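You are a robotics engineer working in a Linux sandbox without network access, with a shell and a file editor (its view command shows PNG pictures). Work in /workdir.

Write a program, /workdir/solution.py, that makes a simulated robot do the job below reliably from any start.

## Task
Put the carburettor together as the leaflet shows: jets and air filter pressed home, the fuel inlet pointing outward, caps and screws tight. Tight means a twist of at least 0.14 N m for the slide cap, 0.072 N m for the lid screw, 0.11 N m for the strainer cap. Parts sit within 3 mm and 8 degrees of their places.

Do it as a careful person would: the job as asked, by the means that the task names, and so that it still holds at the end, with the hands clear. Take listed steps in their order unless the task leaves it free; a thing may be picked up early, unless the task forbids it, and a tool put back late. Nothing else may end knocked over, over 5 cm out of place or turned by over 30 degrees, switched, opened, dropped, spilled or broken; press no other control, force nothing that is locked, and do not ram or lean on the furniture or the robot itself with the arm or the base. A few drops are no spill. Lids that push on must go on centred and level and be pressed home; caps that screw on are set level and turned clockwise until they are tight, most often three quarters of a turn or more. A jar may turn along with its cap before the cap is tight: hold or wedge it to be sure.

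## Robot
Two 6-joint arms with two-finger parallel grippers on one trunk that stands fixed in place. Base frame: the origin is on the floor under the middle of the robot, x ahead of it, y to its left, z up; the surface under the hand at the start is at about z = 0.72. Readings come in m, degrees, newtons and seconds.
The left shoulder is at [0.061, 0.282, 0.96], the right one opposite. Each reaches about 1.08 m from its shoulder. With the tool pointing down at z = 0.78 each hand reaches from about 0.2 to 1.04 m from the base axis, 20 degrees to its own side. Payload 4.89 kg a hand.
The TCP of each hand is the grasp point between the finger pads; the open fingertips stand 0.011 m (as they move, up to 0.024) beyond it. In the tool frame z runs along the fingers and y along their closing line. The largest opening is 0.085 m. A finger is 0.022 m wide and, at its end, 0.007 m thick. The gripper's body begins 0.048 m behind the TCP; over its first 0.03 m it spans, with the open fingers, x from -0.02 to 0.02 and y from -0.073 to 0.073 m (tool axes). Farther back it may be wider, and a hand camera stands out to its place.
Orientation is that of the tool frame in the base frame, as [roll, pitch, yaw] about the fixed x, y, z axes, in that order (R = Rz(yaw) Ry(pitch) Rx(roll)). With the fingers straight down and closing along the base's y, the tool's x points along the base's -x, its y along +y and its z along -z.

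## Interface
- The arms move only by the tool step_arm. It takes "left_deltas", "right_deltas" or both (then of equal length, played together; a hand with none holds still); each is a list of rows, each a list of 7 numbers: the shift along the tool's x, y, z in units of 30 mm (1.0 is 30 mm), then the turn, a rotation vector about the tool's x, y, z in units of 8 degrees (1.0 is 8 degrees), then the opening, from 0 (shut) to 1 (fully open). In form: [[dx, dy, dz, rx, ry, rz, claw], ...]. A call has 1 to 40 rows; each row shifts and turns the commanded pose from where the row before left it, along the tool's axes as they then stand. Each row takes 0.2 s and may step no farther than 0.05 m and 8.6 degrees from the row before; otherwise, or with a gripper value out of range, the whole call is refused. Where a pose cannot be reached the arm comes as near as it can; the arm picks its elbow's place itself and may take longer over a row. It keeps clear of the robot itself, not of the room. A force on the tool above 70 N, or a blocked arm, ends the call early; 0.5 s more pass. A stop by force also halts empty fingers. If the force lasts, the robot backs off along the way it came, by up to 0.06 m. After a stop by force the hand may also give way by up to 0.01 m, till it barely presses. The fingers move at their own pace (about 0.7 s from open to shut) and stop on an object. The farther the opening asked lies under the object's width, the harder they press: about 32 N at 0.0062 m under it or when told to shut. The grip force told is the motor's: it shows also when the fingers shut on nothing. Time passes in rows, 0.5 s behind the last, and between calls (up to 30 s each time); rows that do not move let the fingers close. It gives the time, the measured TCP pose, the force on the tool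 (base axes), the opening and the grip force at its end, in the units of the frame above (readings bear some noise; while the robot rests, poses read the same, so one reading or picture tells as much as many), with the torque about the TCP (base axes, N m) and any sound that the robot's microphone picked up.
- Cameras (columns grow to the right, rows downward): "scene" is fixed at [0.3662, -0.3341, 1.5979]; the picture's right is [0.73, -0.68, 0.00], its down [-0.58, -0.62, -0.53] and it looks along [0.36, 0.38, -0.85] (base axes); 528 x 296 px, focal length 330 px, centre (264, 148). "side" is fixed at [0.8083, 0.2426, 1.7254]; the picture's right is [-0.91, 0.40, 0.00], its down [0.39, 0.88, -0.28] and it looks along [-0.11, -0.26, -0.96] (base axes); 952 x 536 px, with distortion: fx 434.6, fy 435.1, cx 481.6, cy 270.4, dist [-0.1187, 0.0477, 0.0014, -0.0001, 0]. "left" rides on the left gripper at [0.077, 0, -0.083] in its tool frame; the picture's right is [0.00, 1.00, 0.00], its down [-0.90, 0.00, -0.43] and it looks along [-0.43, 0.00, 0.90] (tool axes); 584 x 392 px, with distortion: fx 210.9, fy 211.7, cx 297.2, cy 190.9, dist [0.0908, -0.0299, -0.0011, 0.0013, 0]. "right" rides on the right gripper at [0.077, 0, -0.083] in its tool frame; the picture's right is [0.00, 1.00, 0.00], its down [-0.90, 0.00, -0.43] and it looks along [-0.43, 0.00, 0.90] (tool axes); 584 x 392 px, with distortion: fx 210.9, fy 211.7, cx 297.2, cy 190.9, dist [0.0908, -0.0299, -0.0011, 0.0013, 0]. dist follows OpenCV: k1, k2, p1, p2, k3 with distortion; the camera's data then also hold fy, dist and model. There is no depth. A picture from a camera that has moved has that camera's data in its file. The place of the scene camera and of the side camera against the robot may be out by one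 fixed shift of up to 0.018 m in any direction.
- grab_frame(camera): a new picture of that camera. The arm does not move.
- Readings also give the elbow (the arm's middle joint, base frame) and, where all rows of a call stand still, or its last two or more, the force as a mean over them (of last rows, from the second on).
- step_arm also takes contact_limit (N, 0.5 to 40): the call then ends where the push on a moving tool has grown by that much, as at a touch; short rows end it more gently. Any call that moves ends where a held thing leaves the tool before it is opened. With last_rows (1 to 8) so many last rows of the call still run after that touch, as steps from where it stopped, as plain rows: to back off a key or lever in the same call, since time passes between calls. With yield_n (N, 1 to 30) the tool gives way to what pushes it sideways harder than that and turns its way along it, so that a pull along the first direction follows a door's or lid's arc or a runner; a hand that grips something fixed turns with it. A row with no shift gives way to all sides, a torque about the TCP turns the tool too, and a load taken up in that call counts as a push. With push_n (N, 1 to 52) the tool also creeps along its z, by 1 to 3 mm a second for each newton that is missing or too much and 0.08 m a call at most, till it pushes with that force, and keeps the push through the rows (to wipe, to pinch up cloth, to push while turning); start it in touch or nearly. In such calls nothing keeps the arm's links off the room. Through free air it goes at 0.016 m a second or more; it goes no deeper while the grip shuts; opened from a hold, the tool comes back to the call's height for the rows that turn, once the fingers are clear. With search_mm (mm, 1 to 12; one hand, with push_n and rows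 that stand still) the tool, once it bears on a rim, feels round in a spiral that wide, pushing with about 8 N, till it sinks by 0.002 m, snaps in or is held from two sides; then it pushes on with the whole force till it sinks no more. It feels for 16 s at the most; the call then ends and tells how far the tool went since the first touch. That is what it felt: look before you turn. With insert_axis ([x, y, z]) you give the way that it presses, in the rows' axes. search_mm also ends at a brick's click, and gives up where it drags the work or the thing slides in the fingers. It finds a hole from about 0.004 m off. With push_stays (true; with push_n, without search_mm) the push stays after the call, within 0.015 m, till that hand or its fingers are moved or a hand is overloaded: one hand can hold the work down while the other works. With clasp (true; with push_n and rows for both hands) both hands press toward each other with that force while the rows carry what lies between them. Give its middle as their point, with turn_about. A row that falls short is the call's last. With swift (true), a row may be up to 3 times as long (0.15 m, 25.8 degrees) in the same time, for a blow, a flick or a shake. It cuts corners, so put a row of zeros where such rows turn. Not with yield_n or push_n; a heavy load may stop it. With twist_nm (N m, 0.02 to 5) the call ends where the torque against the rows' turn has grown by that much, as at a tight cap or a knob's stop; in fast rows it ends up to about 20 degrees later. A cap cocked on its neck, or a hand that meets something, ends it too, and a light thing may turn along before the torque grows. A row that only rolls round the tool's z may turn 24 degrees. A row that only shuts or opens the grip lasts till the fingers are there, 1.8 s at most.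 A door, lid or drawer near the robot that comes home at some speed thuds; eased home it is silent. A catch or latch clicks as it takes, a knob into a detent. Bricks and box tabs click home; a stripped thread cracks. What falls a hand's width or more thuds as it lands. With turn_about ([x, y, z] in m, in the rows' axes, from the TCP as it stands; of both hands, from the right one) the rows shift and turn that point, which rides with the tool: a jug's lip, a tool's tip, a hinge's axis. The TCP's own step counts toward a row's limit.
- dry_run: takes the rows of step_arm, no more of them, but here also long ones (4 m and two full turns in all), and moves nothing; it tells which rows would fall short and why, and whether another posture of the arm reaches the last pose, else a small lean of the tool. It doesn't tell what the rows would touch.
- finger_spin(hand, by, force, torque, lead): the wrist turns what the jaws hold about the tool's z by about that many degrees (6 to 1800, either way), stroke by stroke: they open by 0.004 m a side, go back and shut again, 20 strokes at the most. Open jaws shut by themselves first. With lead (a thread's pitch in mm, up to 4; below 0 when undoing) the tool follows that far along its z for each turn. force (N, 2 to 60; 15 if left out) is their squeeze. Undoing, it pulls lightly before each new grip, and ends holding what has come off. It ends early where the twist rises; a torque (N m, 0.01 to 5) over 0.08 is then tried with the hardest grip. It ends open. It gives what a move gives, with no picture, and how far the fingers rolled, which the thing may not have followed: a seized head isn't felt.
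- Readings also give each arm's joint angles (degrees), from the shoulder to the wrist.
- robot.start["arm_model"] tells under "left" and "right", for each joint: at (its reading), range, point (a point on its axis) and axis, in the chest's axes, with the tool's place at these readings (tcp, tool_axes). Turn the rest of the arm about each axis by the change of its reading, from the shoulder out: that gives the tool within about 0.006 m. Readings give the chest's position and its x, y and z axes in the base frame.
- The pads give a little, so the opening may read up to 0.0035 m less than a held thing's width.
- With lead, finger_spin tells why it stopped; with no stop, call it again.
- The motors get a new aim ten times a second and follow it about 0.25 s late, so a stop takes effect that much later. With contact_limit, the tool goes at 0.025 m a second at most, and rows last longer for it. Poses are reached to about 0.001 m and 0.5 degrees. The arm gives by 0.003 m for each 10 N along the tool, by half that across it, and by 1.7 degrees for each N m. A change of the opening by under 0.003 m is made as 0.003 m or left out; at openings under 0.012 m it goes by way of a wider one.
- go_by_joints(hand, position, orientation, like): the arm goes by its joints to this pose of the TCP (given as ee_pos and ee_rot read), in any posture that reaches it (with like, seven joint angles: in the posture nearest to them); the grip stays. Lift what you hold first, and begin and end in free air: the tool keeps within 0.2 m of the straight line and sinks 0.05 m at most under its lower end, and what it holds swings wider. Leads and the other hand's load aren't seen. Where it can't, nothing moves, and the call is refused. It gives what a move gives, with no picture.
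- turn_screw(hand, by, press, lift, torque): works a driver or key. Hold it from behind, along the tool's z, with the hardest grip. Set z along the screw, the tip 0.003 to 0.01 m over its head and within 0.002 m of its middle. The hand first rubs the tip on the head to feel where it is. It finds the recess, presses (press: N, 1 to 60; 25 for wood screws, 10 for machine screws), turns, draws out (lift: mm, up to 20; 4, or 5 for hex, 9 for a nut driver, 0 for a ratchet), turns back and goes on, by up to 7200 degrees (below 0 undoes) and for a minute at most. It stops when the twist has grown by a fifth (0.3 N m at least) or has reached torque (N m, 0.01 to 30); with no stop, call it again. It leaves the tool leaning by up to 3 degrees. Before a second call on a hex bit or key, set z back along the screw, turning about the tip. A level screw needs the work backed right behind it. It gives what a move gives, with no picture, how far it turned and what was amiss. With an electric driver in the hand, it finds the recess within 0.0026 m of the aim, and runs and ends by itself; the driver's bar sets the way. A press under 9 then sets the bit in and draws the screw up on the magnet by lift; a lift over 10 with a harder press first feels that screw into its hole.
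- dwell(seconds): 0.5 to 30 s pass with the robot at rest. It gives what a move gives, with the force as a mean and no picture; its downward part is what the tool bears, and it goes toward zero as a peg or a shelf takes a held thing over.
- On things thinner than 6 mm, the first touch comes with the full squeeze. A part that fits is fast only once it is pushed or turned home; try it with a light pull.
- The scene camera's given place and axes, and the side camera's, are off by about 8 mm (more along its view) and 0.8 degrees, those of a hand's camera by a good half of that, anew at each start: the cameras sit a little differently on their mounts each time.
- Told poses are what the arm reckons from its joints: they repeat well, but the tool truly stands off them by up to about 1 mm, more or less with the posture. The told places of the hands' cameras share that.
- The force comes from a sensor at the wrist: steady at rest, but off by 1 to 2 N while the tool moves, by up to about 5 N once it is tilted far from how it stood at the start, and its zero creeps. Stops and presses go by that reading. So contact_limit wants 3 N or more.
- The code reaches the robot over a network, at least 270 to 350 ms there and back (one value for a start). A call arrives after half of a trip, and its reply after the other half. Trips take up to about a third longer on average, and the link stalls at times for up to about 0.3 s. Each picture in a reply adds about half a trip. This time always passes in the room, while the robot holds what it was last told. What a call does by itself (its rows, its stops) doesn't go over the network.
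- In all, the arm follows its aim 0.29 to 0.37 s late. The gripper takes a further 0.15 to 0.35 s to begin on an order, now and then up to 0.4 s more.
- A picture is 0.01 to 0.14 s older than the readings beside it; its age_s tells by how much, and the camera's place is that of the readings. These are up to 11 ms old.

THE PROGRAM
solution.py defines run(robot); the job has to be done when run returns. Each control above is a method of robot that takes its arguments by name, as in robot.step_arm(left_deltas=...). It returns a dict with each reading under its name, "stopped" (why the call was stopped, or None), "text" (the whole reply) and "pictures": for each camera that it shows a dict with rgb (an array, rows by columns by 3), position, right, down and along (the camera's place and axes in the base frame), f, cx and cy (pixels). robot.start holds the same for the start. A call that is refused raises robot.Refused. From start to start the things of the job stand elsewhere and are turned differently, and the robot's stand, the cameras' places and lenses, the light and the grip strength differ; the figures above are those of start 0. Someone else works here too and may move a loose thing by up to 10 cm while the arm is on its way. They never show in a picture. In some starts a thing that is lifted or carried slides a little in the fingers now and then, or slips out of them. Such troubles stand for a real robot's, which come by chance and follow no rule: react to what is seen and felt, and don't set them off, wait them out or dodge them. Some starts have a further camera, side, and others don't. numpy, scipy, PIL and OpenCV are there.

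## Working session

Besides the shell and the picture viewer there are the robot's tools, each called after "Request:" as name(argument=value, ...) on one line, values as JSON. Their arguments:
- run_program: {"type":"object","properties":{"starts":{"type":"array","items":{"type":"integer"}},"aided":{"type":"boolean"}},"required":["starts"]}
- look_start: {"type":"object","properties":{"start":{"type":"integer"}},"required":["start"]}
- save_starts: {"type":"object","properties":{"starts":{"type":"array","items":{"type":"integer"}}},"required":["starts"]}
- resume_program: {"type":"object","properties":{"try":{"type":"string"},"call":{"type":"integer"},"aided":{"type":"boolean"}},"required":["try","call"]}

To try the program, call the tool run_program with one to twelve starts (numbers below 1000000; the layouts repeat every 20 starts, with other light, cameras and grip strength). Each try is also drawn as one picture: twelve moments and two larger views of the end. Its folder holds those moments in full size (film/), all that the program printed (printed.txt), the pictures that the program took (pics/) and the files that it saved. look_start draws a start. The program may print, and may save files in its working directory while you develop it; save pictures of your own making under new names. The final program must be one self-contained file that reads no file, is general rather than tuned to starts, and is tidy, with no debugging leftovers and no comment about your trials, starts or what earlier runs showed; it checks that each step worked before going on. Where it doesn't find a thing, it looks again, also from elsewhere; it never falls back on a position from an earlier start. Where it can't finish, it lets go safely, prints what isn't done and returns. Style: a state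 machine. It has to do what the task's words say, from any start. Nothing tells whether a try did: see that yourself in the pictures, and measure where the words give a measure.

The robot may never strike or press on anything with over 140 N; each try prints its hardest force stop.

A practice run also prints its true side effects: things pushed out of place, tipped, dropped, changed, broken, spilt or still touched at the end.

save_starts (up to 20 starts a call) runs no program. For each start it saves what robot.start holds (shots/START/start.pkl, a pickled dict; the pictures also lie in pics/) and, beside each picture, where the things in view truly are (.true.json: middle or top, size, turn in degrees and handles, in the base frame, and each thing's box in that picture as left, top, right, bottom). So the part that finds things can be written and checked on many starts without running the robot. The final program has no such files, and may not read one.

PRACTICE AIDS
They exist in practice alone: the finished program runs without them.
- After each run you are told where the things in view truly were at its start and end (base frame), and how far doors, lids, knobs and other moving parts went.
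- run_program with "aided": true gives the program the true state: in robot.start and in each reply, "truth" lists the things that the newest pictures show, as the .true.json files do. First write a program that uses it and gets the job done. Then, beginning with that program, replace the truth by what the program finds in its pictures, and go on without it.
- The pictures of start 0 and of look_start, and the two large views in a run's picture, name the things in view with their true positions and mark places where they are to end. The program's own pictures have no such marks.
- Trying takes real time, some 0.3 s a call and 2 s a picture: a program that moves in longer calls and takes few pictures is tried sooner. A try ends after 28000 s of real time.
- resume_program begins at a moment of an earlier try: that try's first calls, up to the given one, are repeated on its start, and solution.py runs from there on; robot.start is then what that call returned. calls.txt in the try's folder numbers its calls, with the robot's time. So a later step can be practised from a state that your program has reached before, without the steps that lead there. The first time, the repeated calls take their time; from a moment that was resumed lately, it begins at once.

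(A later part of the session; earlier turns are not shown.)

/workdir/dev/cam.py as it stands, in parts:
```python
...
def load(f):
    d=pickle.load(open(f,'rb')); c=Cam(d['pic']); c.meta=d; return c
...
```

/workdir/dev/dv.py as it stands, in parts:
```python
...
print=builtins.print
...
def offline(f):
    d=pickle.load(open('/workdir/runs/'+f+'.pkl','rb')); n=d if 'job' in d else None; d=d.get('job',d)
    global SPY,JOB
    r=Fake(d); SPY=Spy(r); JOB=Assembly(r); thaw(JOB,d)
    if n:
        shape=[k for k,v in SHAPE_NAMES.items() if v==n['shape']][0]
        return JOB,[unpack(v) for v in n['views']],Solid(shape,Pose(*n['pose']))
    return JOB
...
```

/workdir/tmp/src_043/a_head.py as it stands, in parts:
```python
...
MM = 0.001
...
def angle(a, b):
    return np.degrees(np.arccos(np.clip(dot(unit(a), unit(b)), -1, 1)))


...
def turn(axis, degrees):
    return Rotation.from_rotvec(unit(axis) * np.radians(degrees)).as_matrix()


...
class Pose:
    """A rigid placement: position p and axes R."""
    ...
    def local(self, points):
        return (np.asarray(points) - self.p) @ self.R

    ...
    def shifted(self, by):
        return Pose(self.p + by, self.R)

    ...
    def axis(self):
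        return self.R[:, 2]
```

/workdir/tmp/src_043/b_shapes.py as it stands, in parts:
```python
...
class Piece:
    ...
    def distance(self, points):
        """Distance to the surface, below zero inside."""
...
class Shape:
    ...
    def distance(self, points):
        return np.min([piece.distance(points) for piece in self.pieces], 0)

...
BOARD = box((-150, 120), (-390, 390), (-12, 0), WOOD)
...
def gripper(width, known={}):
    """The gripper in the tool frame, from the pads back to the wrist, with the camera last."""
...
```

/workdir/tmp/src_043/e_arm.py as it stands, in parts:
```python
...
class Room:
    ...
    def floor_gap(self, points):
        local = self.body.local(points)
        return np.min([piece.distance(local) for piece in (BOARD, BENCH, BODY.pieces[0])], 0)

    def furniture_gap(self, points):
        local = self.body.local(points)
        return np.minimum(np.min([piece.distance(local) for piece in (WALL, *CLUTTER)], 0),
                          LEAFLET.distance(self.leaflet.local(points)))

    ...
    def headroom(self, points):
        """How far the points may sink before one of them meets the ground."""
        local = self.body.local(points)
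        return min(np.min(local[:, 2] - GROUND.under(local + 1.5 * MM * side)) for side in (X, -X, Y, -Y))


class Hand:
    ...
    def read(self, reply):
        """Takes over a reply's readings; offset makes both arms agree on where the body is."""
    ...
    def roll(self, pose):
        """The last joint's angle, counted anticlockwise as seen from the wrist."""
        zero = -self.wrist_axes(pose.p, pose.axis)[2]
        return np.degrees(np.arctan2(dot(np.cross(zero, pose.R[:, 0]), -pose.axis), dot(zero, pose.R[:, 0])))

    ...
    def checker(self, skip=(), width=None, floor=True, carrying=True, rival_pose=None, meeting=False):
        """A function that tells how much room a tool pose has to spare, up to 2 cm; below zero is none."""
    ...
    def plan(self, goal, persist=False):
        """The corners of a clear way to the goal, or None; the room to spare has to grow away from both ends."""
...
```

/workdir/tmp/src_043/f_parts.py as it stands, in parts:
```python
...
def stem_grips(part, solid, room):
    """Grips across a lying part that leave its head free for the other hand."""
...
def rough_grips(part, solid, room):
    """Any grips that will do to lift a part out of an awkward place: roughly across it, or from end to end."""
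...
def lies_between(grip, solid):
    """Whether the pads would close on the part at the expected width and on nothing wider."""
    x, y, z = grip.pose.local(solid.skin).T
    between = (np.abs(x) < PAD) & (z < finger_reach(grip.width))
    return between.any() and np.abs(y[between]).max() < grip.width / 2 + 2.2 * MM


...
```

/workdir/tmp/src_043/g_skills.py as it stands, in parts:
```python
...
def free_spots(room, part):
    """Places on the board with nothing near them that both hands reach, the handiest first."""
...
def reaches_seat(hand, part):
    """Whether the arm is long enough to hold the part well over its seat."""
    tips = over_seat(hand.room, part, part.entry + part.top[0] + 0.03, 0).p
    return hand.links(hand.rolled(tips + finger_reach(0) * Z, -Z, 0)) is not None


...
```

```bash
cd /workdir && sed -n 196,216p runs/043_start69/log.txt | cut -c1-200; echo; sed -n 1,40p runs/043_start71/log.txt | cut -c1-170;  sed -n 78,92p runs/043_start71/log.txt | cut -c1-200; cat dev/dv.py
```

```text
   570: seated 3 0.52  | err [ 0.1 -0.3  0.5] tilt 0/0
   570: off [0.3 0.4 0. ]mm [ 0.2  0.1 -0.5]deg 
570 choose lid  t=1590 real=1477
570 locate near lid screw  t=1590 real=1477
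   579: locate 3 0.97 0.68  | err [1.5 0.1 0.7] tilt 81/80
579 pick near lid screw  t=1620 real=1495
   580: grip left rough 21.43 2.92 15.00 True 
   586: pre-grasp 0.65 0.37  | err [ 1.3 -0.2  0.6] tilt 81/80
   587: approach True -0.73 
591 carry near lid screw  t=1654 real=1521
591 set_aside near lid screw  t=1654 real=1521
set_aside: there is no room to put the near lid screw down
591 recover near lid screw  t=1654 real=1640
593 carry near lid screw  t=1687 real=1659
593 set_aside near lid screw  t=1687 real=1659
set_aside: there is no room to put the near lid screw down
593 recover near lid screw  t=1687 real=1823
595 carry near lid screw  t=1720 real=1840
595 set_aside near lid screw  t=1720 real=1840
set_aside: there is no room to put the near lid screw down
595 recover near lid screw  t=1720 real=1949

0 calibrate   t=0 real=0
   27: calibrated 11 0.60 [0.69 0.05 0.73] [-4.   5.   9.6]mm [ 0.7 -0.5  0.2]deg 
   33: touch 0.46 0.46 [-0.5  0.4  0.6] 
   34: calibrated 11 0.59 [690.3  49.2 732.1]mm [-0. -0. -0.]deg [-4.1  5.2  9.3]mm [ 0.7 -0.5  0.2]deg 
   60: calibrated 11 0.58 [0.69 0.05 0.73] [-0.9 -0.6 -1.3]mm [ 0.3 -0.1 -0.2]deg 
   64: touch -0.15 -0.15 [ 0.1 -0.5  1. ] 
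   65: calibrated 11 0.58 [691.2  49.8 732.2]mm [-0.  -0.  -0.1]deg [-0.9 -0.7 -1.2]mm [ 0.2 -0.1 -0.2]deg 
65 survey   t=154 real=135
   104: survey screwdriver 0.93 [-109.62 -235.91   12.47]  | err [ 0.7 -1.7 -2.4] tilt 86/0
   104: survey air filter 1.01 [ -10.11 -316.83   19.56]  | err [ 0.2 -0.6 -1.3] tilt 0/0
   104: survey lid 1.32 [ 37.86 345.05  15.34]  | err [ 0.2 -0.7 -0.6] tilt 0/0
   104: survey gasket 2.14 [ 49.84 225.15  11.94]  | err [ 0.2 -0.6 -1. ] tilt 1/0
   104: survey slide cap 1.17 [  96.8  -283.07   10.12]  | err [ 0.1 -0.9 -0.8] tilt 0/0
   104: survey float 1.03 [ 28.87 161.21  14.96]  | err [ 0.2 -0.6 -2. ] tilt 0/0
   104: survey strainer cap 1.38 [100.87 294.62   8.4 ]  | err [ 0.2 -1.2 -0.5] tilt 0/0
   104: survey throttle slide 1.58 [ -28.06 -156.11   17.17]  | err [ 0.3 -0.9 -0.7] tilt 0/0
   104: survey main jet 1.18 [130.   105.42  -7.59]  | err [ 0.3 -0.4 -0.5] tilt 88/84
   104: survey spring 1.40 [  81.89 -119.01   15.22]  | err [ 0.2 -0.8 -0.7] tilt 0/0
   104: survey strainer 0.86 [-109.15  116.21    9.29]  | err [ 0.2 -0.6 -0.6] tilt 0/0
   104: survey idle jet 1.08 [ 112.62 -191.06    3.11]  | err [ 0.9 -0.9 -0.8] tilt 85/90
   104: survey near lid screw 0.94 [-13.18 286.94   2.7 ]  | err [ 0.2 -0.9 -0.2] tilt 80/80
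   104: survey far lid screw 0.93 [ -71.2  -167.21    3.12]  | err [ 0.1 -1.   0.2] tilt 80/80
104 choose   t=243 real=396
104 locate throttle slide  t=243 real=396
   110: locate 3 1.65 0.26  | err [ 0.3 -0.7 -0.6] tilt 0/0
110 pick throttle slide  t=290 real=418
   110: grip right ready 31.00 0 0.05 False 
   117: pre-grasp 0.86 0.23  | err [ 0.4 -0.9 -0.7] tilt 1/0
   118: approach False -0.67 
121 carry throttle slide  t=320 real=433
121 align throttle slide  t=320 real=433
   126: held 2 0.80 [1.2 0.2 1.1]mm [ 1.3 -1.3  0. ]deg  | err [0.2 0.1 0.4] tilt 1/0
127 insert throttle slide  t=350 real=461
   132: lowered False [ 0.17  0.02 60.84] [-0.9 -1.1  2.7] 
132 release throttle slide  t=359 real=467
134 press_home throttle slide  t=363 real=469
   138: touch -0.10 -0.10 [-0.6 -0.2  0.9] 
   TRUE throttle slide [-0.3  0.8 59.9] -144.0 0 [42. 78.]
140 choose throttle slide  t=376 real=478
140 locate spring  t=376 real=478
229 press_home slide cap  t=643 real=724
   233: touch -0.40 -0.40 [-0.6 -0.5  0.7] 
   TRUE slide cap [-0.3  0.8 88.9] -155.0 0 [ 78. 100.]
235 choose slide cap  t=654 real=733
235 locate main jet  t=654 real=733
   243: locate 3 1.31 0.58  | err [ 0.4  0.  -0.1] tilt 85/84
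243 pick main jet  t=688 real=760
pick: there is no room to take the main jet
244 recover main jet  t=698 real=767
246 locate main jet  t=702 real=776
   254: locate 3 1.23 0.40  | err [ 0.7 -0.1 -0.3] tilt 84/84
254 pick main jet  t=732 real=802
pick: there is no room to take the main jet
255 recover main jet  t=744 real=809
257 locate main jet  t=748 real=811
import sys,pickle,glob,json,time,builtins
import numpy as np
for _f in sorted(glob.glob('/workdir/src/[a-y]_*.py'))+['/workdir/dev/common.py']: exec(compile(open(_f).read(),_f,'exec'))
print=builtins.print
def note(*a,views=None,solid=None): print('  ',*map(fmt,a))
def shot_truth(s):
    th={}
    for f in glob.glob(f'/workdir/shots/{s%20}/pics/*.true.json'):
        for t in json.load(open(f))['things']: th.setdefault(t['name'],{})[tuple(t['centre'])]=t
    return {k:list(v.values()) for k,v in th.items()}
def shot_body(s):
    g=shot_truth(s)['lid gasket'][0]['centre']; return Pose([g[0]-.05,g[1]-.225,.732])
def show(im,name='tmp/a.png'): cv2.imwrite('/workdir/'+name,im)
def tile(ims,cols):
    h=max(i.shape[0] for i in ims); w=max(i.shape[1] for i in ims)
    ims=[np.pad(i,((0,h-i.shape[0]),(0,w-i.shape[1]),(0,0))) for i in ims]
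    while len(ims)%cols: ims.append(ims[0]*0)
    return np.vstack([np.hstack(ims[i:i+cols]) for i in range(0,len(ims),cols)])
def unpack(d):
    told=Pose(*d['told']); rgb=d['rgb'] if 'rgb' in d else cv2.imdecode(d['png'],1)
    pic=dict(rgb=rgb,position=told.p,right=told.R[:,0],down=told.R[:,1],along=told.R[:,2],f=d['focal'][0],fy=d['focal'][1],cx=d['centre'][0],cy=d['centre'][1],dist=d['lens'])
    return View(pic,told.inverse()*Pose(*d['pose']),d['wood'],Pose(*d['tool']),d['width'])
def load_view(f): return unpack(pickle.load(open(f,'rb')))
def load_run(s,run='014'):
    d=pickle.load(open(f'/workdir/runs/{run}_start{s}/state.pkl','rb'))
    return Pose(*d['body']),[load_view(f) for f in sorted(glob.glob(f'/workdir/runs/{run}_start{s}/survey_*.pkl'))]
def near_views(views,p,n=4):
    p=np.array(p); return sorted([v for v in views if v.sees(p[None])[0]],key=lambda v:length(v.pose.p-p))[:n]
class Fake:
    """A robot that goes wherever it is told."""
    Refused=ValueError
    def __init__(s,d):
        s.poses={k:Pose(e['pose'][0]-e['offset'],e['pose'][1]) for k,e in d['hands'].items()}; s.w={k:e['width'] for k,e in d['hands'].items()}
        s.start=dict(s.reply(),arm_model=d['model']); s.start['chest position']=[0,0,.96]
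    def reply(s):
        o=dict(stopped=None,text='')
        for k,p in s.poses.items():
            o.update({k+'_ee_pos':p.p,k+'_ee_rot':Rotation.from_matrix(p.R).as_euler('xyz',degrees=True),k+'_wrist_force':[0,0,0],k+'_moment':[0,0,0],k+'_gripper_width':s.w[k],k+'_grasp_force':0})
        return o
    def step_arm(s,**k):
        for side in s.poses:
            for r in k.get(side+'_deltas',[]):
                s.poses[side]=s.poses[side]*Pose(np.array(r[:3])*.03,Rotation.from_rotvec(np.array(r[3:6])*8,degrees=True).as_matrix())
                if r[6]>0: s.w[side]=r[6]*.085
        return s.reply()
def offline(f):
    d=pickle.load(open('/workdir/runs/'+f+'.pkl','rb')); n=d if 'job' in d else None; d=d.get('job',d)
    global SPY,JOB
    r=Fake(d); SPY=Spy(r); JOB=Assembly(r); thaw(JOB,d)
    if n:
        shape=[k for k,v in SHAPE_NAMES.items() if v==n['shape']][0]
        return JOB,[unpack(v) for v in n['views']],Solid(shape,Pose(*n['pose']))
    return JOB
def load_note(f):
    """(views, solid, truth, frozen job) of a note file, without building a job."""
    n=pickle.load(open(f,'rb')); shape=[k for k,v in SHAPE_NAMES.items() if v==n['shape']][0]
    return [unpack(v) for v in n['views']],Solid(shape,Pose(*n['pose'])),n.get('truth'),n['job']
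def notes(kind,name=None,runs='03[8-9]*'):
    out=[]
    for f in sorted(glob.glob(f'/workdir/runs/{runs}/n*_{kind}.pkl')):
        if name is None or pickle.load(open(f,'rb'))['shape']==name: out.append(f)
    return out
```

```bash
cd /workdir && ls runs/043_start69 | tail -30; ls runs/043_start71 | grep -E "0(23|24|25)"; cat dev/common.py | head -120
```

```text
n0414_locate.png
n0419_pre-grasp.pkl
n0419_pre-grasp.png
n0430_held.pkl
n0430_held.png
n0451_locate.pkl
n0451_locate.png
n0456_pre-grasp.pkl
n0456_pre-grasp.png
n0468_held.pkl
n0468_held.png
n0487_seated.pkl
n0487_seated.png
n0508_seated.pkl
n0508_seated.png
n0514_locate.pkl
n0514_locate.png
n0517_pre-grasp.pkl
n0517_pre-grasp.png
n0528_held.pkl
n0528_held.png
n0570_seated.pkl
n0570_seated.png
n0579_locate.pkl
n0579_locate.png
n0586_pre-grasp.pkl
n0586_pre-grasp.png
pics
printed.txt
solution.py
c0235.pkl
c0243.pkl
c0244.pkl
c0246.pkl
c0254.pkl
c0255.pkl
c0257.pkl
n0243_locate.pkl
n0243_locate.png
n0254_locate.pkl
n0254_locate.png


import pickle,os,time,builtins,glob
def print(*a):
    with open("log.txt","a") as f: builtins.print(*a,file=f)
cv2.setNumThreads(1)
np.set_printoptions(precision=4,suppress=True,linewidth=190)
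class Spy:
    """Counts calls and keeps the newest truth."""
    def __init__(s,robot,n=0): s.r=robot; s.n=n; s.start=robot.start; s.Refused=robot.Refused; s.truth={}; s.alltruth={}; s.t0=time.time(); s.clock=0
    def __getattr__(s,name):
        f=getattr(s.r,name)
        def g(**k):
            s.n+=1; o=f(**k); s.last=o; s.clock=o.get('clock',s.clock)
            if name=='grab_frame' and 'truth' in o:
                T={}
                for t in o['truth']: T.setdefault(t['name'],[]).append(t)
                s.truth=T
                for k,v in T.items():
                    old=[t for t in s.alltruth.get(k,[]) if k=='lid screw' and len(v)==1 and length(np.subtract(t['centre'],v[0]['centre']))>0.003][-1:]
                    s.alltruth[k]=old+v
            ex=[l for l in extra(o) if l.strip() and 'changed by as much as was asked' not in l]
            if ex and name!='grab_frame': print(f'      [{s.n} {name}]',' | '.join(l[:400] for l in ex))
            return o
        return g
SPY=None
def extra(o):
    return [l for l in o['text'].split('\n') if not l.startswith(('left_','right_','chest','clock','left joints','right joints'))]
TRUE_NAMES={'spring':'slide spring','gasket':'lid gasket','lid':'chamber lid','near lid screw':'lid screw','far lid screw':'lid screw','screwdriver':'cross screwdriver','strainer':'fuel strainer'}
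SHAPE_NAMES={SLIDE:'throttle slide',SPRING:'slide spring',SLIDE_CAP:'slide cap',MAIN_JET:'main jet',IDLE_JET:'idle jet',FLOAT:'float',GASKET:'lid gasket',LID:'chamber lid',SCREW:'lid screw',SCREWDRIVER:'cross screwdriver',STRAINER:'fuel strainer',STRAINER_CAP:'strainer cap',FILTER:'air filter'}
def crop(v,mid,half=0.025,size=200,solid=None,gamma=0.8):
    mid=np.array(mid); d=unit(mid-v.pose.p); ex=unit(np.cross(v.pose.R[:,1],d)); ey=np.cross(d,ex); res=2*half/size
    t=(np.arange(size)-size/2)*res; px=v.project(mid+t[None,:,None]*ex+t[:,None,None]*ey).astype(np.float32)
    im=cv2.remap(v.rgb,px,None,cv2.INTER_CUBIC)[:,:,::-1]; im=(255*(im/255.)**gamma).astype(np.uint8).copy()
    if solid is not None:
        o=visible_outline(v,solid); r=solid.pose(o.points)-v.pose.p; Q=v.pose.p+r*(dot(mid-v.pose.p,d)/dot(r,d))[:,None]-mid
        for x,y,k in zip(Q@ex/res+size/2,Q@ey/res+size/2,o.outer): cv2.circle(im,(int(round(x)),int(round(y))),0,(255,0,255) if k==0 else (0,255,0),-1)
    return im
def fmt(x):
    if isinstance(x,np.ndarray) and x.shape==(6,): return f'{(x[:3]*1e3).round(1)}mm {np.degrees(x[3:]).round(1)}deg'
    if isinstance(x,np.ndarray): return str(x.round(2))
    if isinstance(x,(float,np.floating)): return f'{x:.2f}'
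    return str(x)
def note(*a,views=None,solid=None):
    tail=''
    if solid is not None and SPY.truth.get(SHAPE_NAMES.get(solid.shape)):
        t=min(SPY.truth[SHAPE_NAMES[solid.shape]],key=lambda t:length(t['centre']-solid.middle))
        tail=f" | err {((solid.middle-t['centre'])*1e3).round(1)} tilt {angle(solid.pose.axis,Z):.0f}/{t['tilt']}"
    print(f'   {SPY.n}:',*map(fmt,a),tail)
    if views and solid is not None:
        name=f'n{SPY.n:04d}_{a[0]}'
        cv2.imwrite(name+'.png',np.hstack([crop(v,solid.middle,max(solid.shape.reach*1.4,0.018),220,solid) for v in views]))
        pickle.dump(dict(views=[pack(v) for v in views],shape=SHAPE_NAMES.get(solid.shape),pose=(solid.pose.p,solid.pose.R),job=freeze(JOB),truth=SPY.alltruth),open(name+'.pkl','wb'))
def dump(tag,views):
    pickle.dump(dict(views=[pack(v) for v in views],job=freeze(JOB),truth=SPY.alltruth),open(f'n{SPY.n:04d}_{tag}.pkl','wb'))
def pack(view):
    return dict(png=cv2.imencode('.png',view.rgb)[1],told=(view.told.p,view.told.R),pose=(view.pose.p,view.pose.R),focal=view.focal,centre=view.centre,lens=view.lens,wood=view.wood,
        tool=(view.fingers.pose.p,view.fingers.pose.R),width=view.width)
def pp(p): return None if p is None else (p.p,p.R)
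def up(p): return None if p is None else Pose(*p)
def freeze(job):
    simple={k:v for k,v in job.__dict__.items() if isinstance(v,(int,float,str,bool,np.floating)) or v is None}
    return dict(n=SPY.n,model=SPY.start['arm_model'],body=pp(job.room.body),leaflet=pp(job.room.leaflet),simple=simple,part=job.part and job.part.name,rest=pp(job.resting_place),hand=job.hand and job.hand.side,
        hands={h.side:dict(mount=pp(h.mount),wood=h.wood,offset=h.offset,aim=pp(h.aim),pose=pp(h.pose),width=h.width,opening=h.opening,load=h.load and pp(h.load.pose),grip=h.grip and (h.grip.purpose,pp(h.grip.pose),h.grip.width,h.grip.cost,h.grip.opening,h.grip.grounded)) for h in job.hands},
        parts={p.name:dict(pose=p.solid and pp(p.solid.pose),holder=p.holder and p.holder.side,done=p.done,tight=p.tight,placed=p.placed,leads=p.false_leads,setbacks=p.setbacks,seat=p.seat,entry=p.entry,release=p.release) for p in job.room.parts})
def thaw(job,d):
    job.room.body,job.room.leaflet=up(d['body']),up(d['leaflet']); job.calibrated=True; job.__dict__.update(d['simple']); job.resting_place=up(d.get('rest'))
    H={h.side:h for h in job.hands}; job.hand=H.get(d.get('hand'))
    for p in job.room.parts:
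        e=d['parts'][p.name]; p.solid=e['pose'] and Solid(p.shape,up(e['pose'])); p.holder=e['holder'] and H[e['holder']]; p.done=e['done']; p.tight=e.get('tight',False); p.placed=e.get('placed',False); p.false_leads=e.get('leads',[]); p.setbacks=e.get('setbacks',0)
        if p.fit==TOOL: p.seat=e['seat']
        if p.name==d['part']: job.part=p
    for h in job.hands:
        e=d['hands'][h.side]; h.mount,h.wood,h.offset,h.opening=up(e['mount']),e['wood'],e['offset'],e['opening']
        h.read(SPY.start); h.aim=up(e['aim'])
        h.load=e['load'] and Solid(job.part.shape,up(e['load']))
        if e['grip']: g=e['grip']; h.grip=Grip(g[0],up(g[1]),*g[2:])
JOB=None
def begin(robot,resume=None,state=None):
    """resume: path of a checkpoint."""
    global SPY,JOB
    d=resume and pickle.load(open(resume,'rb'))
    if d: robot.start['arm_model']=d['model']
    if state: d['state']=state
    SPY=Spy(robot,d['n'] if d else 0); JOB=Assembly(SPY)
    if d: thaw(JOB,d)
    return JOB,(getattr(JOB,d['state']) if d and 'state' in d else JOB.calibrate)
def play(job,state,until=None):
    step=job.step
    while state:
        name=state.__name__
        if until and until(job,name) or time.time()-SPY.t0>3300: break
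        d=freeze(job); d['state']=name
        if not os.path.exists(f'c{SPY.n:04d}.pkl'): pickle.dump(d,open(f'c{SPY.n:04d}.pkl','wb'))
        print(f'{SPY.n} {name} {job.part.name if job.part else ""}  t={SPY.clock:.0f} real={time.time()-SPY.t0:.0f}')
        state=step(state)
    d=freeze(job); d['state']=state.__name__ if state else None; os.path.exists(f'c{SPY.n:04d}.pkl') or pickle.dump(d,open(f'c{SPY.n:04d}.pkl','wb')); print('END',SPY.n,d['state'],f'real={time.time()-SPY.t0:.0f}')
def tr(*names,cam='side'):
    SPY.grab_frame(camera=cam)
    for n in names:
        for t in SPY.truth.get(n,[]): print('   TRUE',n,((np.array(t['centre'])-JOB.room.body.p)*1e3).round(1),t['yaw'],t['tilt'],(np.array(t['foot_top_z'])*1e3-732).round())
def rep(h,tag=''):
    print('   ',tag,'tips',np.round(h.room.body.local(h.tips)*1e3,1),'roll',round(h.roll(h.pose)),'F',h.force,'M',h.moment,'w',h.width,h.reply[h.side+'_grasp_force'])
```

```bash
cd /workdir && cat src/b_shapes.py
```

```text
# ----------------------------------------------------------------------------------------- shapes

NOTHING, BRASS, GREY, CREAM, RED, GREEN, WOOD, DARK = range(8)


class Piece:
    """A flat section drawn out from z0 to z1: a disc or ring, a box, or the two-eared flange."""

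    EAR_SPAN, EAR_RADIUS = 30 * MM, 7 * MM

    def __init__(self, kind, size, z0, z1, colour, bore=0.0, at=(0, 0, 0), along=Z, edges=True, mouths=(1,),
                 bore_span=(-999, 999), bevel=0.0):
        self.kind, self.size, self.bevel = kind, np.multiply(size, MM), bevel * MM
        self.bore, self.bore_span = bore * MM, np.multiply(bore_span, MM)
        self.z0, self.z1, self.colour, self.edges = z0 * MM, z1 * MM, colour, edges
        self.pose = Pose(np.multiply(at, MM), swing(Z, along))
        self.mouths = [(self.z0, self.z1)[end] for end in mouths]
        self.rings = {}
        self.cage = self.skin(max(4 * MM, np.max(self.size) / 8))

    def distance(self, points):
        """Distance to the surface, below zero inside."""
        q = self.pose.local(points)
        x, y = np.abs(q[..., 0]), np.abs(q[..., 1])
        if self.kind == "box":
            a, b = x - self.size[0], y - self.size[1]
            d = np.hypot(np.maximum(a, 0), np.maximum(b, 0)) + np.minimum(np.maximum(a, b), 0)
        elif self.kind == "flange":
            s = (self.size[0] - self.EAR_RADIUS) / self.EAR_SPAN
            t = np.clip(x - y * s / np.sqrt(1 - s * s), 0, self.EAR_SPAN)
            d = np.hypot(x - t, y) - (self.size[0] - s * t)
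            d = np.maximum(d, self.size[1] - np.hypot(x - self.EAR_SPAN, y))
        else:
            d = np.hypot(x, y) - self.size
        z = q[..., 2]
        d, h = d + self.bevel, np.maximum(self.z0 - z, z - self.z1) + self.bevel
        d = np.hypot(np.maximum(d, 0), np.maximum(h, 0)) + np.minimum(np.maximum(d, h), 0) - self.bevel
        if self.bore:
            low, high = self.bore_span
            d = np.maximum(d, np.minimum(self.bore - np.hypot(x, y), np.minimum(z - low, high - z)))
        return d

    def loops(self, spacing):
        """The section's outlines as (points, outward normals, is a hole)."""
        if spacing not in self.rings:
            self.rings[spacing] = self.trace(spacing)
        return self.rings[spacing]

    def trace(self, spacing):
        def hull(centres, radii):
            n = heading(np.arange(0.25, 360, 0.5))
            k = np.argmax(n @ centres.T + radii, 1)
            ring = centres[k] + n * radii[k, None]
            ring = np.vstack([ring, ring[:1]])
            run = np.r_[0, np.cumsum(length(np.diff(ring, axis=0)) + 1e-9)]
            at = np.linspace(0, run[-1], max(12, int(run[-1] / spacing)), endpoint=False) + 1e-4
            before, after = (np.stack([np.interp(at + e, run, c) for c in ring.T], -1) for e in (0, 1e-4))
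            return before, np.cross(unit(after - before), Z)

        holes = [(0 * X, self.bore)] if self.bore else []
        if self.kind == "box":
            outer = hull(self.corners(), np.full(4, 1e-5))
        elif self.kind == "flange":
            ears = np.outer([0, -1, 1], X * self.EAR_SPAN)
            outer = hull(ears, np.array([self.size[0], self.EAR_RADIUS, self.EAR_RADIUS]))
            holes += [(ear, self.size[1]) for ear in ears[1:]]
        else:
            outer = hull(np.zeros((1, 3)), np.array([self.size]))
        inner = [hull(centre[None], np.array([radius])) for centre, radius in holes]
        return [(*outer, False)] + [(points, -normals, True) for points, normals in inner]

    def skin(self, spacing):
        """Points spread over the outer wall."""
        levels = np.linspace(self.z0, self.z1, 2 + int((self.z1 - self.z0) / spacing))
        ring = self.loops(spacing)[0][0]
        if self.kind == "box":
            ring = np.vstack([ring, self.corners()])
        return self.pose((ring + levels[:, None, None] * Z).reshape(-1, 3))

    def corners(self):
        return np.array(list(itertools.product((-1, 1), (-1, 1), (0,)))) * np.r_[self.size, 0]

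    def contours(self, eye, spacing):
        """Points and tangents of the rims and side lines that may show as edges from the eye."""
        eye = self.pose.local(eye)
        points, tangents = [], []
        for ring, normals, is_hole in self.loops(spacing):
            for z, outward in ((self.z0, -Z), (self.z1, Z)):
                sight = eye - ring - z * Z
                endwise, sideways = dot(sight, outward)[:, None], dot(sight, normals)[:, None]
                grazed = np.where(endwise * sideways < 0, abs(endwise) * normals + abs(sideways) * outward,
                                  normals + outward)
                if not is_hole or (endwise[0] > 0 and z in self.mouths):
                    points.append(ring + z * Z + (0 if is_hole else self.bevel) * (unit(grazed) - normals - outward))
                    tangents.append(np.cross(Z, normals))
        ring, normals, _ = self.loops(spacing / 8)[0]
        facing = dot(eye - ring, normals) > 0
        levels = np.arange(self.z0 + self.bevel + spacing / 2, self.z1 - self.bevel, spacing)
        for corner in ring[facing != np.roll(facing, 1)]:
            points.append(corner + levels[:, None] * Z)
            tangents.append(np.tile(Z, (len(levels), 1)))
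        return self.pose(np.vstack(points)), np.vstack(tangents) @ self.pose.R.T


def disc(diameter, z0, z1, colour, bore=0.0, **more):
    return Piece("disc", diameter / 2, z0, z1, colour, bore / 2, **more)


def box(x, y, z, colour=DARK, **more):
    size, middle = (np.ptp(x) / 2, np.ptp(y) / 2), (np.mean(x), np.mean(y), 0)
    return Piece("box", size, min(z), max(z), colour, at=middle, **more)


def flange(width, hole, z0, z1, colour, bore=0.0, **more):
    return Piece("flange", (width / 2, hole / 2), z0, z1, colour, bore / 2, **more)


@dataclass
class Outline:
    """Edge points of a shape seen from one side, with the colours to be expected on both sides."""
    points: np.ndarray
    normals: np.ndarray
    inner: np.ndarray
    outer: np.ndarray

    def __getitem__(self, keep):
        return Outline(self.points[keep], self.normals[keep], self.inner[keep], self.outer[keep])


class Shape:
    """A solid made of pieces. A round one looks alike from all sides of its z axis; a smooth one has no creases."""

    def __init__(self, *pieces, is_round=True, is_smooth=False, spacing=1.5 * MM):
        self.pieces, self.is_round, self.is_smooth, self.spacing = pieces, is_round, is_smooth, spacing
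        self.skin = np.vstack([piece.skin(np.clip(np.max(piece.size) / 3, 2 * MM, max(spacing, 2 * MM)))
                               for piece in pieces])
        self.middle = np.round((self.skin.min(0) + self.skin.max(0)) / 2, 4)
        self.reach = length(self.skin - self.middle).max()
        self.bounds = self.skin.min(0) - 0.03, self.skin.max(0) + 0.03
        self.feelers = self.skin[RANDOM.permutation(len(self.skin))[:400]]
        self.outlines = {}

    def distance(self, points):
        return np.min([piece.distance(points) for piece in self.pieces], 0)

    def gap_to(self, points):
        """The distance to the nearest of the points, up to 3 cm."""
        near = points[np.all((points > self.bounds[0]) & (points < self.bounds[1]), 1)]
        return min(0.03, self.distance(near).min()) if len(near) else 0.03

    def cast(self, eye, targets):
        """For rays from the eye through the targets: the range and colour of the first surface."""
        rays = unit(targets - eye)
        centre = dot(self.middle - eye, rays)
        ranges, colours = np.maximum(centre - self.reach, 0.025), np.full(len(rays), NOTHING)
        live = np.flatnonzero(length(eye + rays * centre[:, None] - self.middle) < self.reach)
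        while len(live):
            gaps = np.array([piece.distance(eye + rays[live] * ranges[live, None]) for piece in self.pieces])
            hit = gaps.min(0) < 0
            colours[live[hit]] = np.array([piece.colour for piece in self.pieces])[gaps.argmin(0)[hit]]
            ranges[live] += np.where(hit, 0, np.maximum(gaps.min(0), 0.6 * MM))
            live = live[~hit & (ranges[live] < centre[live] + self.reach)]
        return np.where(colours == NOTHING, np.inf, ranges), colours

    def outline(self, eye):
        """The edges that show from the eye, which is given in the shape's own axes."""
        found = [piece.contours(eye, self.spacing) for piece in self.pieces if piece.edges]
        points, tangents = (np.vstack(column) for column in zip(*found))
        normals = unit(np.cross(tangents, points - eye))
        depth = length(points - eye)
        near = np.maximum(*[self.cast(eye, points + s * 0.2 * MM * normals)[0] for s in (-1, 1)])
        keep = (near > depth - 1.2 * MM) & (self.distance(points) > -0.2 * MM)
        points, normals, silhouette = points[keep], normals[keep], np.isinf(near[keep])
        (_, inner), (_, outer) = (self.cast(eye, points + s * 0.9 * MM * normals) for s in (-1, 1))
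        flip = inner == NOTHING
        found = Outline(points, np.where(flip[:, None], -normals, normals),
                        np.where(flip, outer, inner), np.where(flip, inner, outer))
        return found[(found.inner != NOTHING) & (silhouette | (found.outer != NOTHING))
                     & ~(self.is_smooth & (found.inner == found.outer))]

    def stock_outline(self, key, count=60):
        """Points, normals, colours and relative length of the outline from a direction on a coarse grid."""
        if key not in self.outlines:
            polar, bearing = np.radians(10 * key[0] + 5), 20 * key[1]
            whole = self.outline(self.middle + 0.17 * (np.sin(polar) * heading(bearing) + np.cos(polar) * Z))
            weight = np.cumsum(np.where(whole.outer == whole.inner, 0.5, 1.0))
            few = whole[np.searchsorted(weight, (np.arange(count) + 0.5) * weight[-1] / count)]
            extent = weight[-1] * self.spacing / (2 * np.pi * self.reach)
            self.outlines[key] = (np.float32(few.points - self.middle), np.float32(few.normals), few.inner, extent)
        return self.outlines[key]


SLIDE = Shape(disc(19, 0, 36, BRASS, bore=12.2, bore_span=(14, 99), bevel=1))
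SPRING = Shape(disc(11, 0, 32, GREY, bore=8.5, mouths=(0, 1), bevel=0.5))
SLIDE_CAP = Shape(disc(34, 0, 13.5, GREY, bore=25, bore_span=(-1, 11), mouths=(0,), bevel=1.0),
                  disc(9.6, 13.5, 22, BRASS))
MAIN_JET = Shape(disc(5.3, 0, 23, BRASS, bevel=1), disc(11, 23, 37, BRASS, bevel=1))
IDLE_JET = Shape(disc(4, 0, 16, BRASS, bevel=0.7), disc(8, 16, 29, BRASS, bevel=0.7))
FLOAT = Shape(disc(30, 0, 24, CREAM, bevel=1.2), disc(3, 24, 34, BRASS))
GASKET = Shape(flange(48, 5.5, 0, 1.5, RED, bore=36.5), is_round=False)
LID = Shape(flange(47.6, 5.5, 0, 5, GREY), disc(39, 1, 8.3, GREY, bevel=1), disc(22.4, 8.3, 22.8, GREY),
            disc(18.2, 22.8, 32, GREY, bore=13.4), disc(6.6, 11, 32, BRASS, at=(0, 0, 13), along=Y, bevel=1), is_round=False)
SCREW = Shape(disc(4.1, 0, 14.5, GREY, bevel=0.4), disc(8.7, 14, 17, GREY), disc(8.6, 14.1, 18.3, GREY, bevel=1.3),
              spacing=MM)
STRAINER = Shape(disc(12, 0, 2, CREAM, bevel=0.4), disc(11.5, 2, 18, GREY), disc(12, 18, 20, CREAM, bevel=0.4))
STRAINER_CAP = Shape(disc(26, 0, 18.7, BRASS, bore=19, bore_span=(-1, 16), mouths=(0,), bevel=1.3))
FILTER = Shape(disc(34, 0, 14, DARK), disc(56, 14, 17, GREY, bevel=0.7), disc(53, 17, 40, RED),
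               disc(56, 40, 43, GREY, bevel=0.7))
SCREWDRIVER = Shape(disc(5, 0, 5, DARK, bevel=2.3), disc(5, 2.5, 15.5, DARK), disc(5, 15.5, 104, GREY),
                    disc(25.8, 103, 128, GREEN, bevel=7), disc(24.8, 113, 128, GREEN), disc(25.5, 128, 138, DARK),
                    disc(29, 138, 147, DARK), disc(31.5, 147, 187.5, DARK), disc(31.4, 176, 205, GREEN, bevel=11),
                    is_smooth=True, spacing=2 * MM)

# The body's origin lies on the board under the slide's tower; x points to the leaflet, y to the chamber.
CHAMBER, INTAKE, MAIN_BOSS, IDLE_BOSS = (0, 54, 0), (-52, 0, 0), (14, -34, 0), (-14, -34, 0)
BODY = Shape(
    box((-72, 72), (-90, 90), (0, 8), GREEN), box((41, 49), (-25, 25), (8, 68), GREEN),
    disc(24.2, 77, 85.5, GREY, bore=19.6), disc(27, 25, 77, GREY, bore=19.6, mouths=()),
    flange(48, 4.7, 67, 73.3, GREY, bore=34, at=CHAMBER), disc(35.6, 73.3, 76.8, GREY, bore=32, at=CHAMBER),
    disc(38, 25, 67, GREY, bore=32, at=CHAMBER, mouths=()),
    disc(15.2, 30, 64.5, GREY, bore=5.8, at=MAIN_BOSS), disc(15.2, 30, 64.5, GREY, bore=4.2, at=IDLE_BOSS),
    disc(27.2, 40, 72.3, GREY, bore=21.8, at=INTAKE),
    disc(27, -55, 41, GREY, at=(0, 0, 40), along=X, edges=False),
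    box((-22, 22), (-42, 36), (20, 30), GREY, edges=False), box((-21, 21), (-82, -48), (7, 8), GREY, edges=False),
    is_round=False, spacing=2 * MM)
FITTINGS = [Shape(piece) for piece in (
    disc(14, 0, 25, WOOD, at=(-5, -150, 0)), disc(11, 0, 17, WOOD, at=(-5, -200, 0)),
    disc(22, 0, 7, WOOD, at=(65, -205, 0)), disc(23, 0, 6, WOOD, at=(-35, 250, 0)),
    disc(17.5, 0, 6, WOOD, at=(-35, 150, 0)), disc(17.5, 0, 6, WOOD, at=(-35, 195, 0)),
    box((26, 34), (210, 240), (0, 12), WOOD), box((66, 74), (210, 240), (0, 12), WOOD),
    box((-82, -72), (-20, 20), (0, 7), WOOD), box((72, 82), (-20, 20), (0, 7), WOOD),
    box((-20, 20), (-100, -90), (0, 7), WOOD), box((-20, 20), (90, 100), (0, 7), WOOD))]
BOARD = box((-150, 120), (-390, 390), (-12, 0), WOOD)
BENCH = box((-400, 600), (-1200, 560), (-100, -12))
WALL = box((-900, 900), (552, 700), (-100, 1500))
CLUTTER = [box((-290, -50), (-1200, -470), (-12, 195)), box((-50, 500), (-1200, -520), (-12, 135)),
           box((-290, 500), (-1200, -600), (-12, 255))]
LEAFLET = box((0, 100), (-212, 212), (-2, 308))
BOARD_SHAPE, LEAFLET_SHAPE = (Shape(piece, spacing=50 * MM) for piece in (BOARD, LEAFLET))
BOARD_THICKNESS = 12 * MM
COIL_PITCH = 2.9 * MM
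LEAFLET_LEAN = 30


def finger_reach(width):
    """How far the fingertips stand beyond the TCP at this opening."""
    return np.sqrt((57.5 * MM) ** 2 - (width / 2 - 5.7 * MM) ** 2) - 33 * MM


def gripper(width, known={}):
    """The gripper in the tool frame, from the pads back to the wrist, with the camera last."""
    half = round(width / MM) / 2
    if half not in known:
        end = finger_reach(2 * half * MM) / MM
        finger = [((-11, 11), (half, half + 7.5), (end - 38, end)),
                  ((-10, 10), (half, half + 13.5), (end - 38, end - 7)),
                  ((-14, 14), (half, half + 32), (end - 58, end - 36)),
                  ((-20, 20), (max(half - 8, 0), max(half + 34, 54)), (-60, end - 52))]
        pieces = [box(x, np.multiply(y, side), z) for x, y, z in finger for side in (-1, 1)]
        known[half] = Shape(*pieces, box((-20, 20), (-75, 75), (-98, -48)), disc(78, -200, -75, DARK),
                            box((58, 103), (-21, 21), (-124, -82)), is_round=False, spacing=8 * MM)
    return known[half]
```

```bash
cd /workdir && cat > tmp/t1.py <<'EOF'
exec(open('/workdir/dev/dv.py').read())
job=offline('043_start69/c0591'); part=job.part; hand=part.holder; room=job.room
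print(room.body.local(hand.tips)*1e3, angle(hand.pose.axis,-Z), hand.width, hand.roll(hand.pose), hand.pose.axis)
print('start spare',hand.checker()(hand.aim), hand.checker(carrying=False)(hand.aim))
for p in room.parts: print(p.name, p.solid and (room.body.local(p.solid.middle)*1e3).round(), p.done)
spots=free_spots(room,part)[:12]; print((room.body.local(spots)*1e3).round())
spare = hand.checker(width=hand.width + 10 * MM, carrying=False)
for spot in spots[:2]:
  for yaw in (0,45,-45,90,-90,180):
    axes=turn(Z,yaw)@hand.pose.R; pose=Pose(spot - axes @ hand.load.middle, axes)
    lowest = hand.room.headroom(pose(np.vstack([hand.load.skin, gripper(hand.width).skin])))
    pose = pose.shifted((0.012 - lowest) * Z)
    t=time.time(); pl=hand.plan(pose)
    print(yaw, spare(pose), hand.checker()(pose), pl is not None, time.time()-t, hand.plan(pose,True) is not None)
EOF
python3 tmp/t1.py
```

```text
[ 70.22   387.1547  32.8548] 14.801321102662959 0.0088 148.66100288686852 [-0.234   0.1026 -0.9668]
start spare 0.00784609595935988 0.00784609595935988
throttle slide [-0. -0. 60.] True
spring [-0. -0. 72.] True
slide cap [-0.  0. 89.] True
main jet [ 14. -34.  60.] True
idle jet [-14. -34.  64.] True
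float [-0. 54. 57.] True
gasket [ 0. 54. 74.] True
lid [-0. 58. 91.] True
near lid screw [ 68. 387.   3.] False
far lid screw [ -1. 267.   3.] False
screwdriver [-110. -235.   12.] False
strainer [-56. 348.   9.] False
strainer cap [ -1. 356.   9.] False
air filter [  17. -345.   20.] False
[[-100.  220.   -0.]
 [ -90.  210.    0.]
 [-110.  230.    0.]
 [-100.  210.    0.]
 [-110.  220.   -0.]
 [ -90.  200.   -0.]
 [-120.  230.    0.]
 [-110.  210.   -0.]
 [-100.  200.   -0.]
 [-120.  220.    0.]
 [ -90.  190.    0.]
 [-110.  200.    0.]]
0 0.012852272629260376 0.012000255479369082 False 1.0809500217437744 True
45 0.012852042202298174 0.012000260530874446 False 1.0958061218261719 True
-45 0.012852911047862743 0.012000247213301842 False 1.0271766185760498 True
90 0.012852354747965424 0.012000259408714568 False 1.069798231124878 True
-90 0.012853583481146399 0.012000240574822726 False 1.0733184814453125 True
180 0.012853665599851447 0.012000244504168214 False 1.0534300804138184 True
0 0.012852268629082534 0.012000251479191239 False 1.160630226135254 True
45 0.012852038202120442 0.012000256530696715 False 1.140962839126587 True
-45 0.012852907047684901 0.012000243213123998 False 1.0964889526367188 True
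90 0.012852350747787691 0.012000255408536838 False 1.1041772365570068 True
-90 0.012853579480968666 0.012000236574644992 False 1.066077709197998 True
180 0.012853661599673714 0.01200024050399048 False 1.0637340545654297 True
```

```bash
cd /workdir && cat > tmp/t2.py <<'EOF'
exec(open('/workdir/dev/dv.py').read())
job=offline('043_start71/c0243'); part=job.part; room=job.room; s=part.solid
print((room.body.local(s.pose.p)*1e3).round(1),(room.body.local(s.middle)*1e3).round(1), s.pose.axis@room.body.R)
print('leaflet',room.body.local(room.leaflet.p)*1e3, room.leaflet.R.round(2))
print(room.furniture_gap(s.skin).min(), BOARD.distance(room.body.local(s.skin)).min())
for hand in job.hands:
  print(hand.side, reaches_seat(hand,part))
  for nm,gs in (('stem',stem_grips(part,s,room)),('rough',rough_grips(part,s,room))):
    gs=list(gs); res=[]
    for g in gs:
        if not lies_between(g,s): continue
        op=g.width+5*MM
        ch=hand.checker([part],op,floor=not g.grounded)
        sp=min(ch(g.pose.shifted(-b*g.pose.axis)) for b in (0,0.015,0.04))
        skin=g.pose(gripper(op).skin)
        res.append((round(sp*1e3,1),round(room.furniture_gap(skin).min()*1e3,1),round(room.floor_gap(skin).min()*1e3,1),round(g.width*1e3,1),g.pose.axis.round(2),g.pose.R[:,1].round(2),g.grounded))
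    res.sort(key=lambda r:-r[0]); print(nm,len(gs),len(res))
    for r in res[:6]: print('   ',*r)
EOF
python3 tmp/t2.py
```

```text
[122.4 122.6  -8.9] [130.  105.8  -7.2] [ 0.414  -0.9055  0.0934]
leaflet [148.6581  50.9994 -11.9997] [[ 0.87 -0.01  0.5 ]
 [ 0.01  1.    0.01]
 [-0.5  -0.    0.87]]
0.007184302113437589 1.0046306127081683e-05
right True
stem 0 0
rough 2 2
    -1000.0 -2.5 1.0 37.6 [ 0.  0. -1.] [-0.11  0.99  0.  ] True
    -1000.0 -28.9 1.0 37.6 [ 0.  0. -1.] [ 0.11 -0.99  0.  ] True
left True
stem 0 0
rough 2 2
    -4.5 -2.5 1.0 37.6 [ 0.  0. -1.] [-0.11  0.99  0.  ] True
    -30.9 -28.9 1.0 37.6 [ 0.  0. -1.] [ 0.11 -0.99  0.  ] True
```

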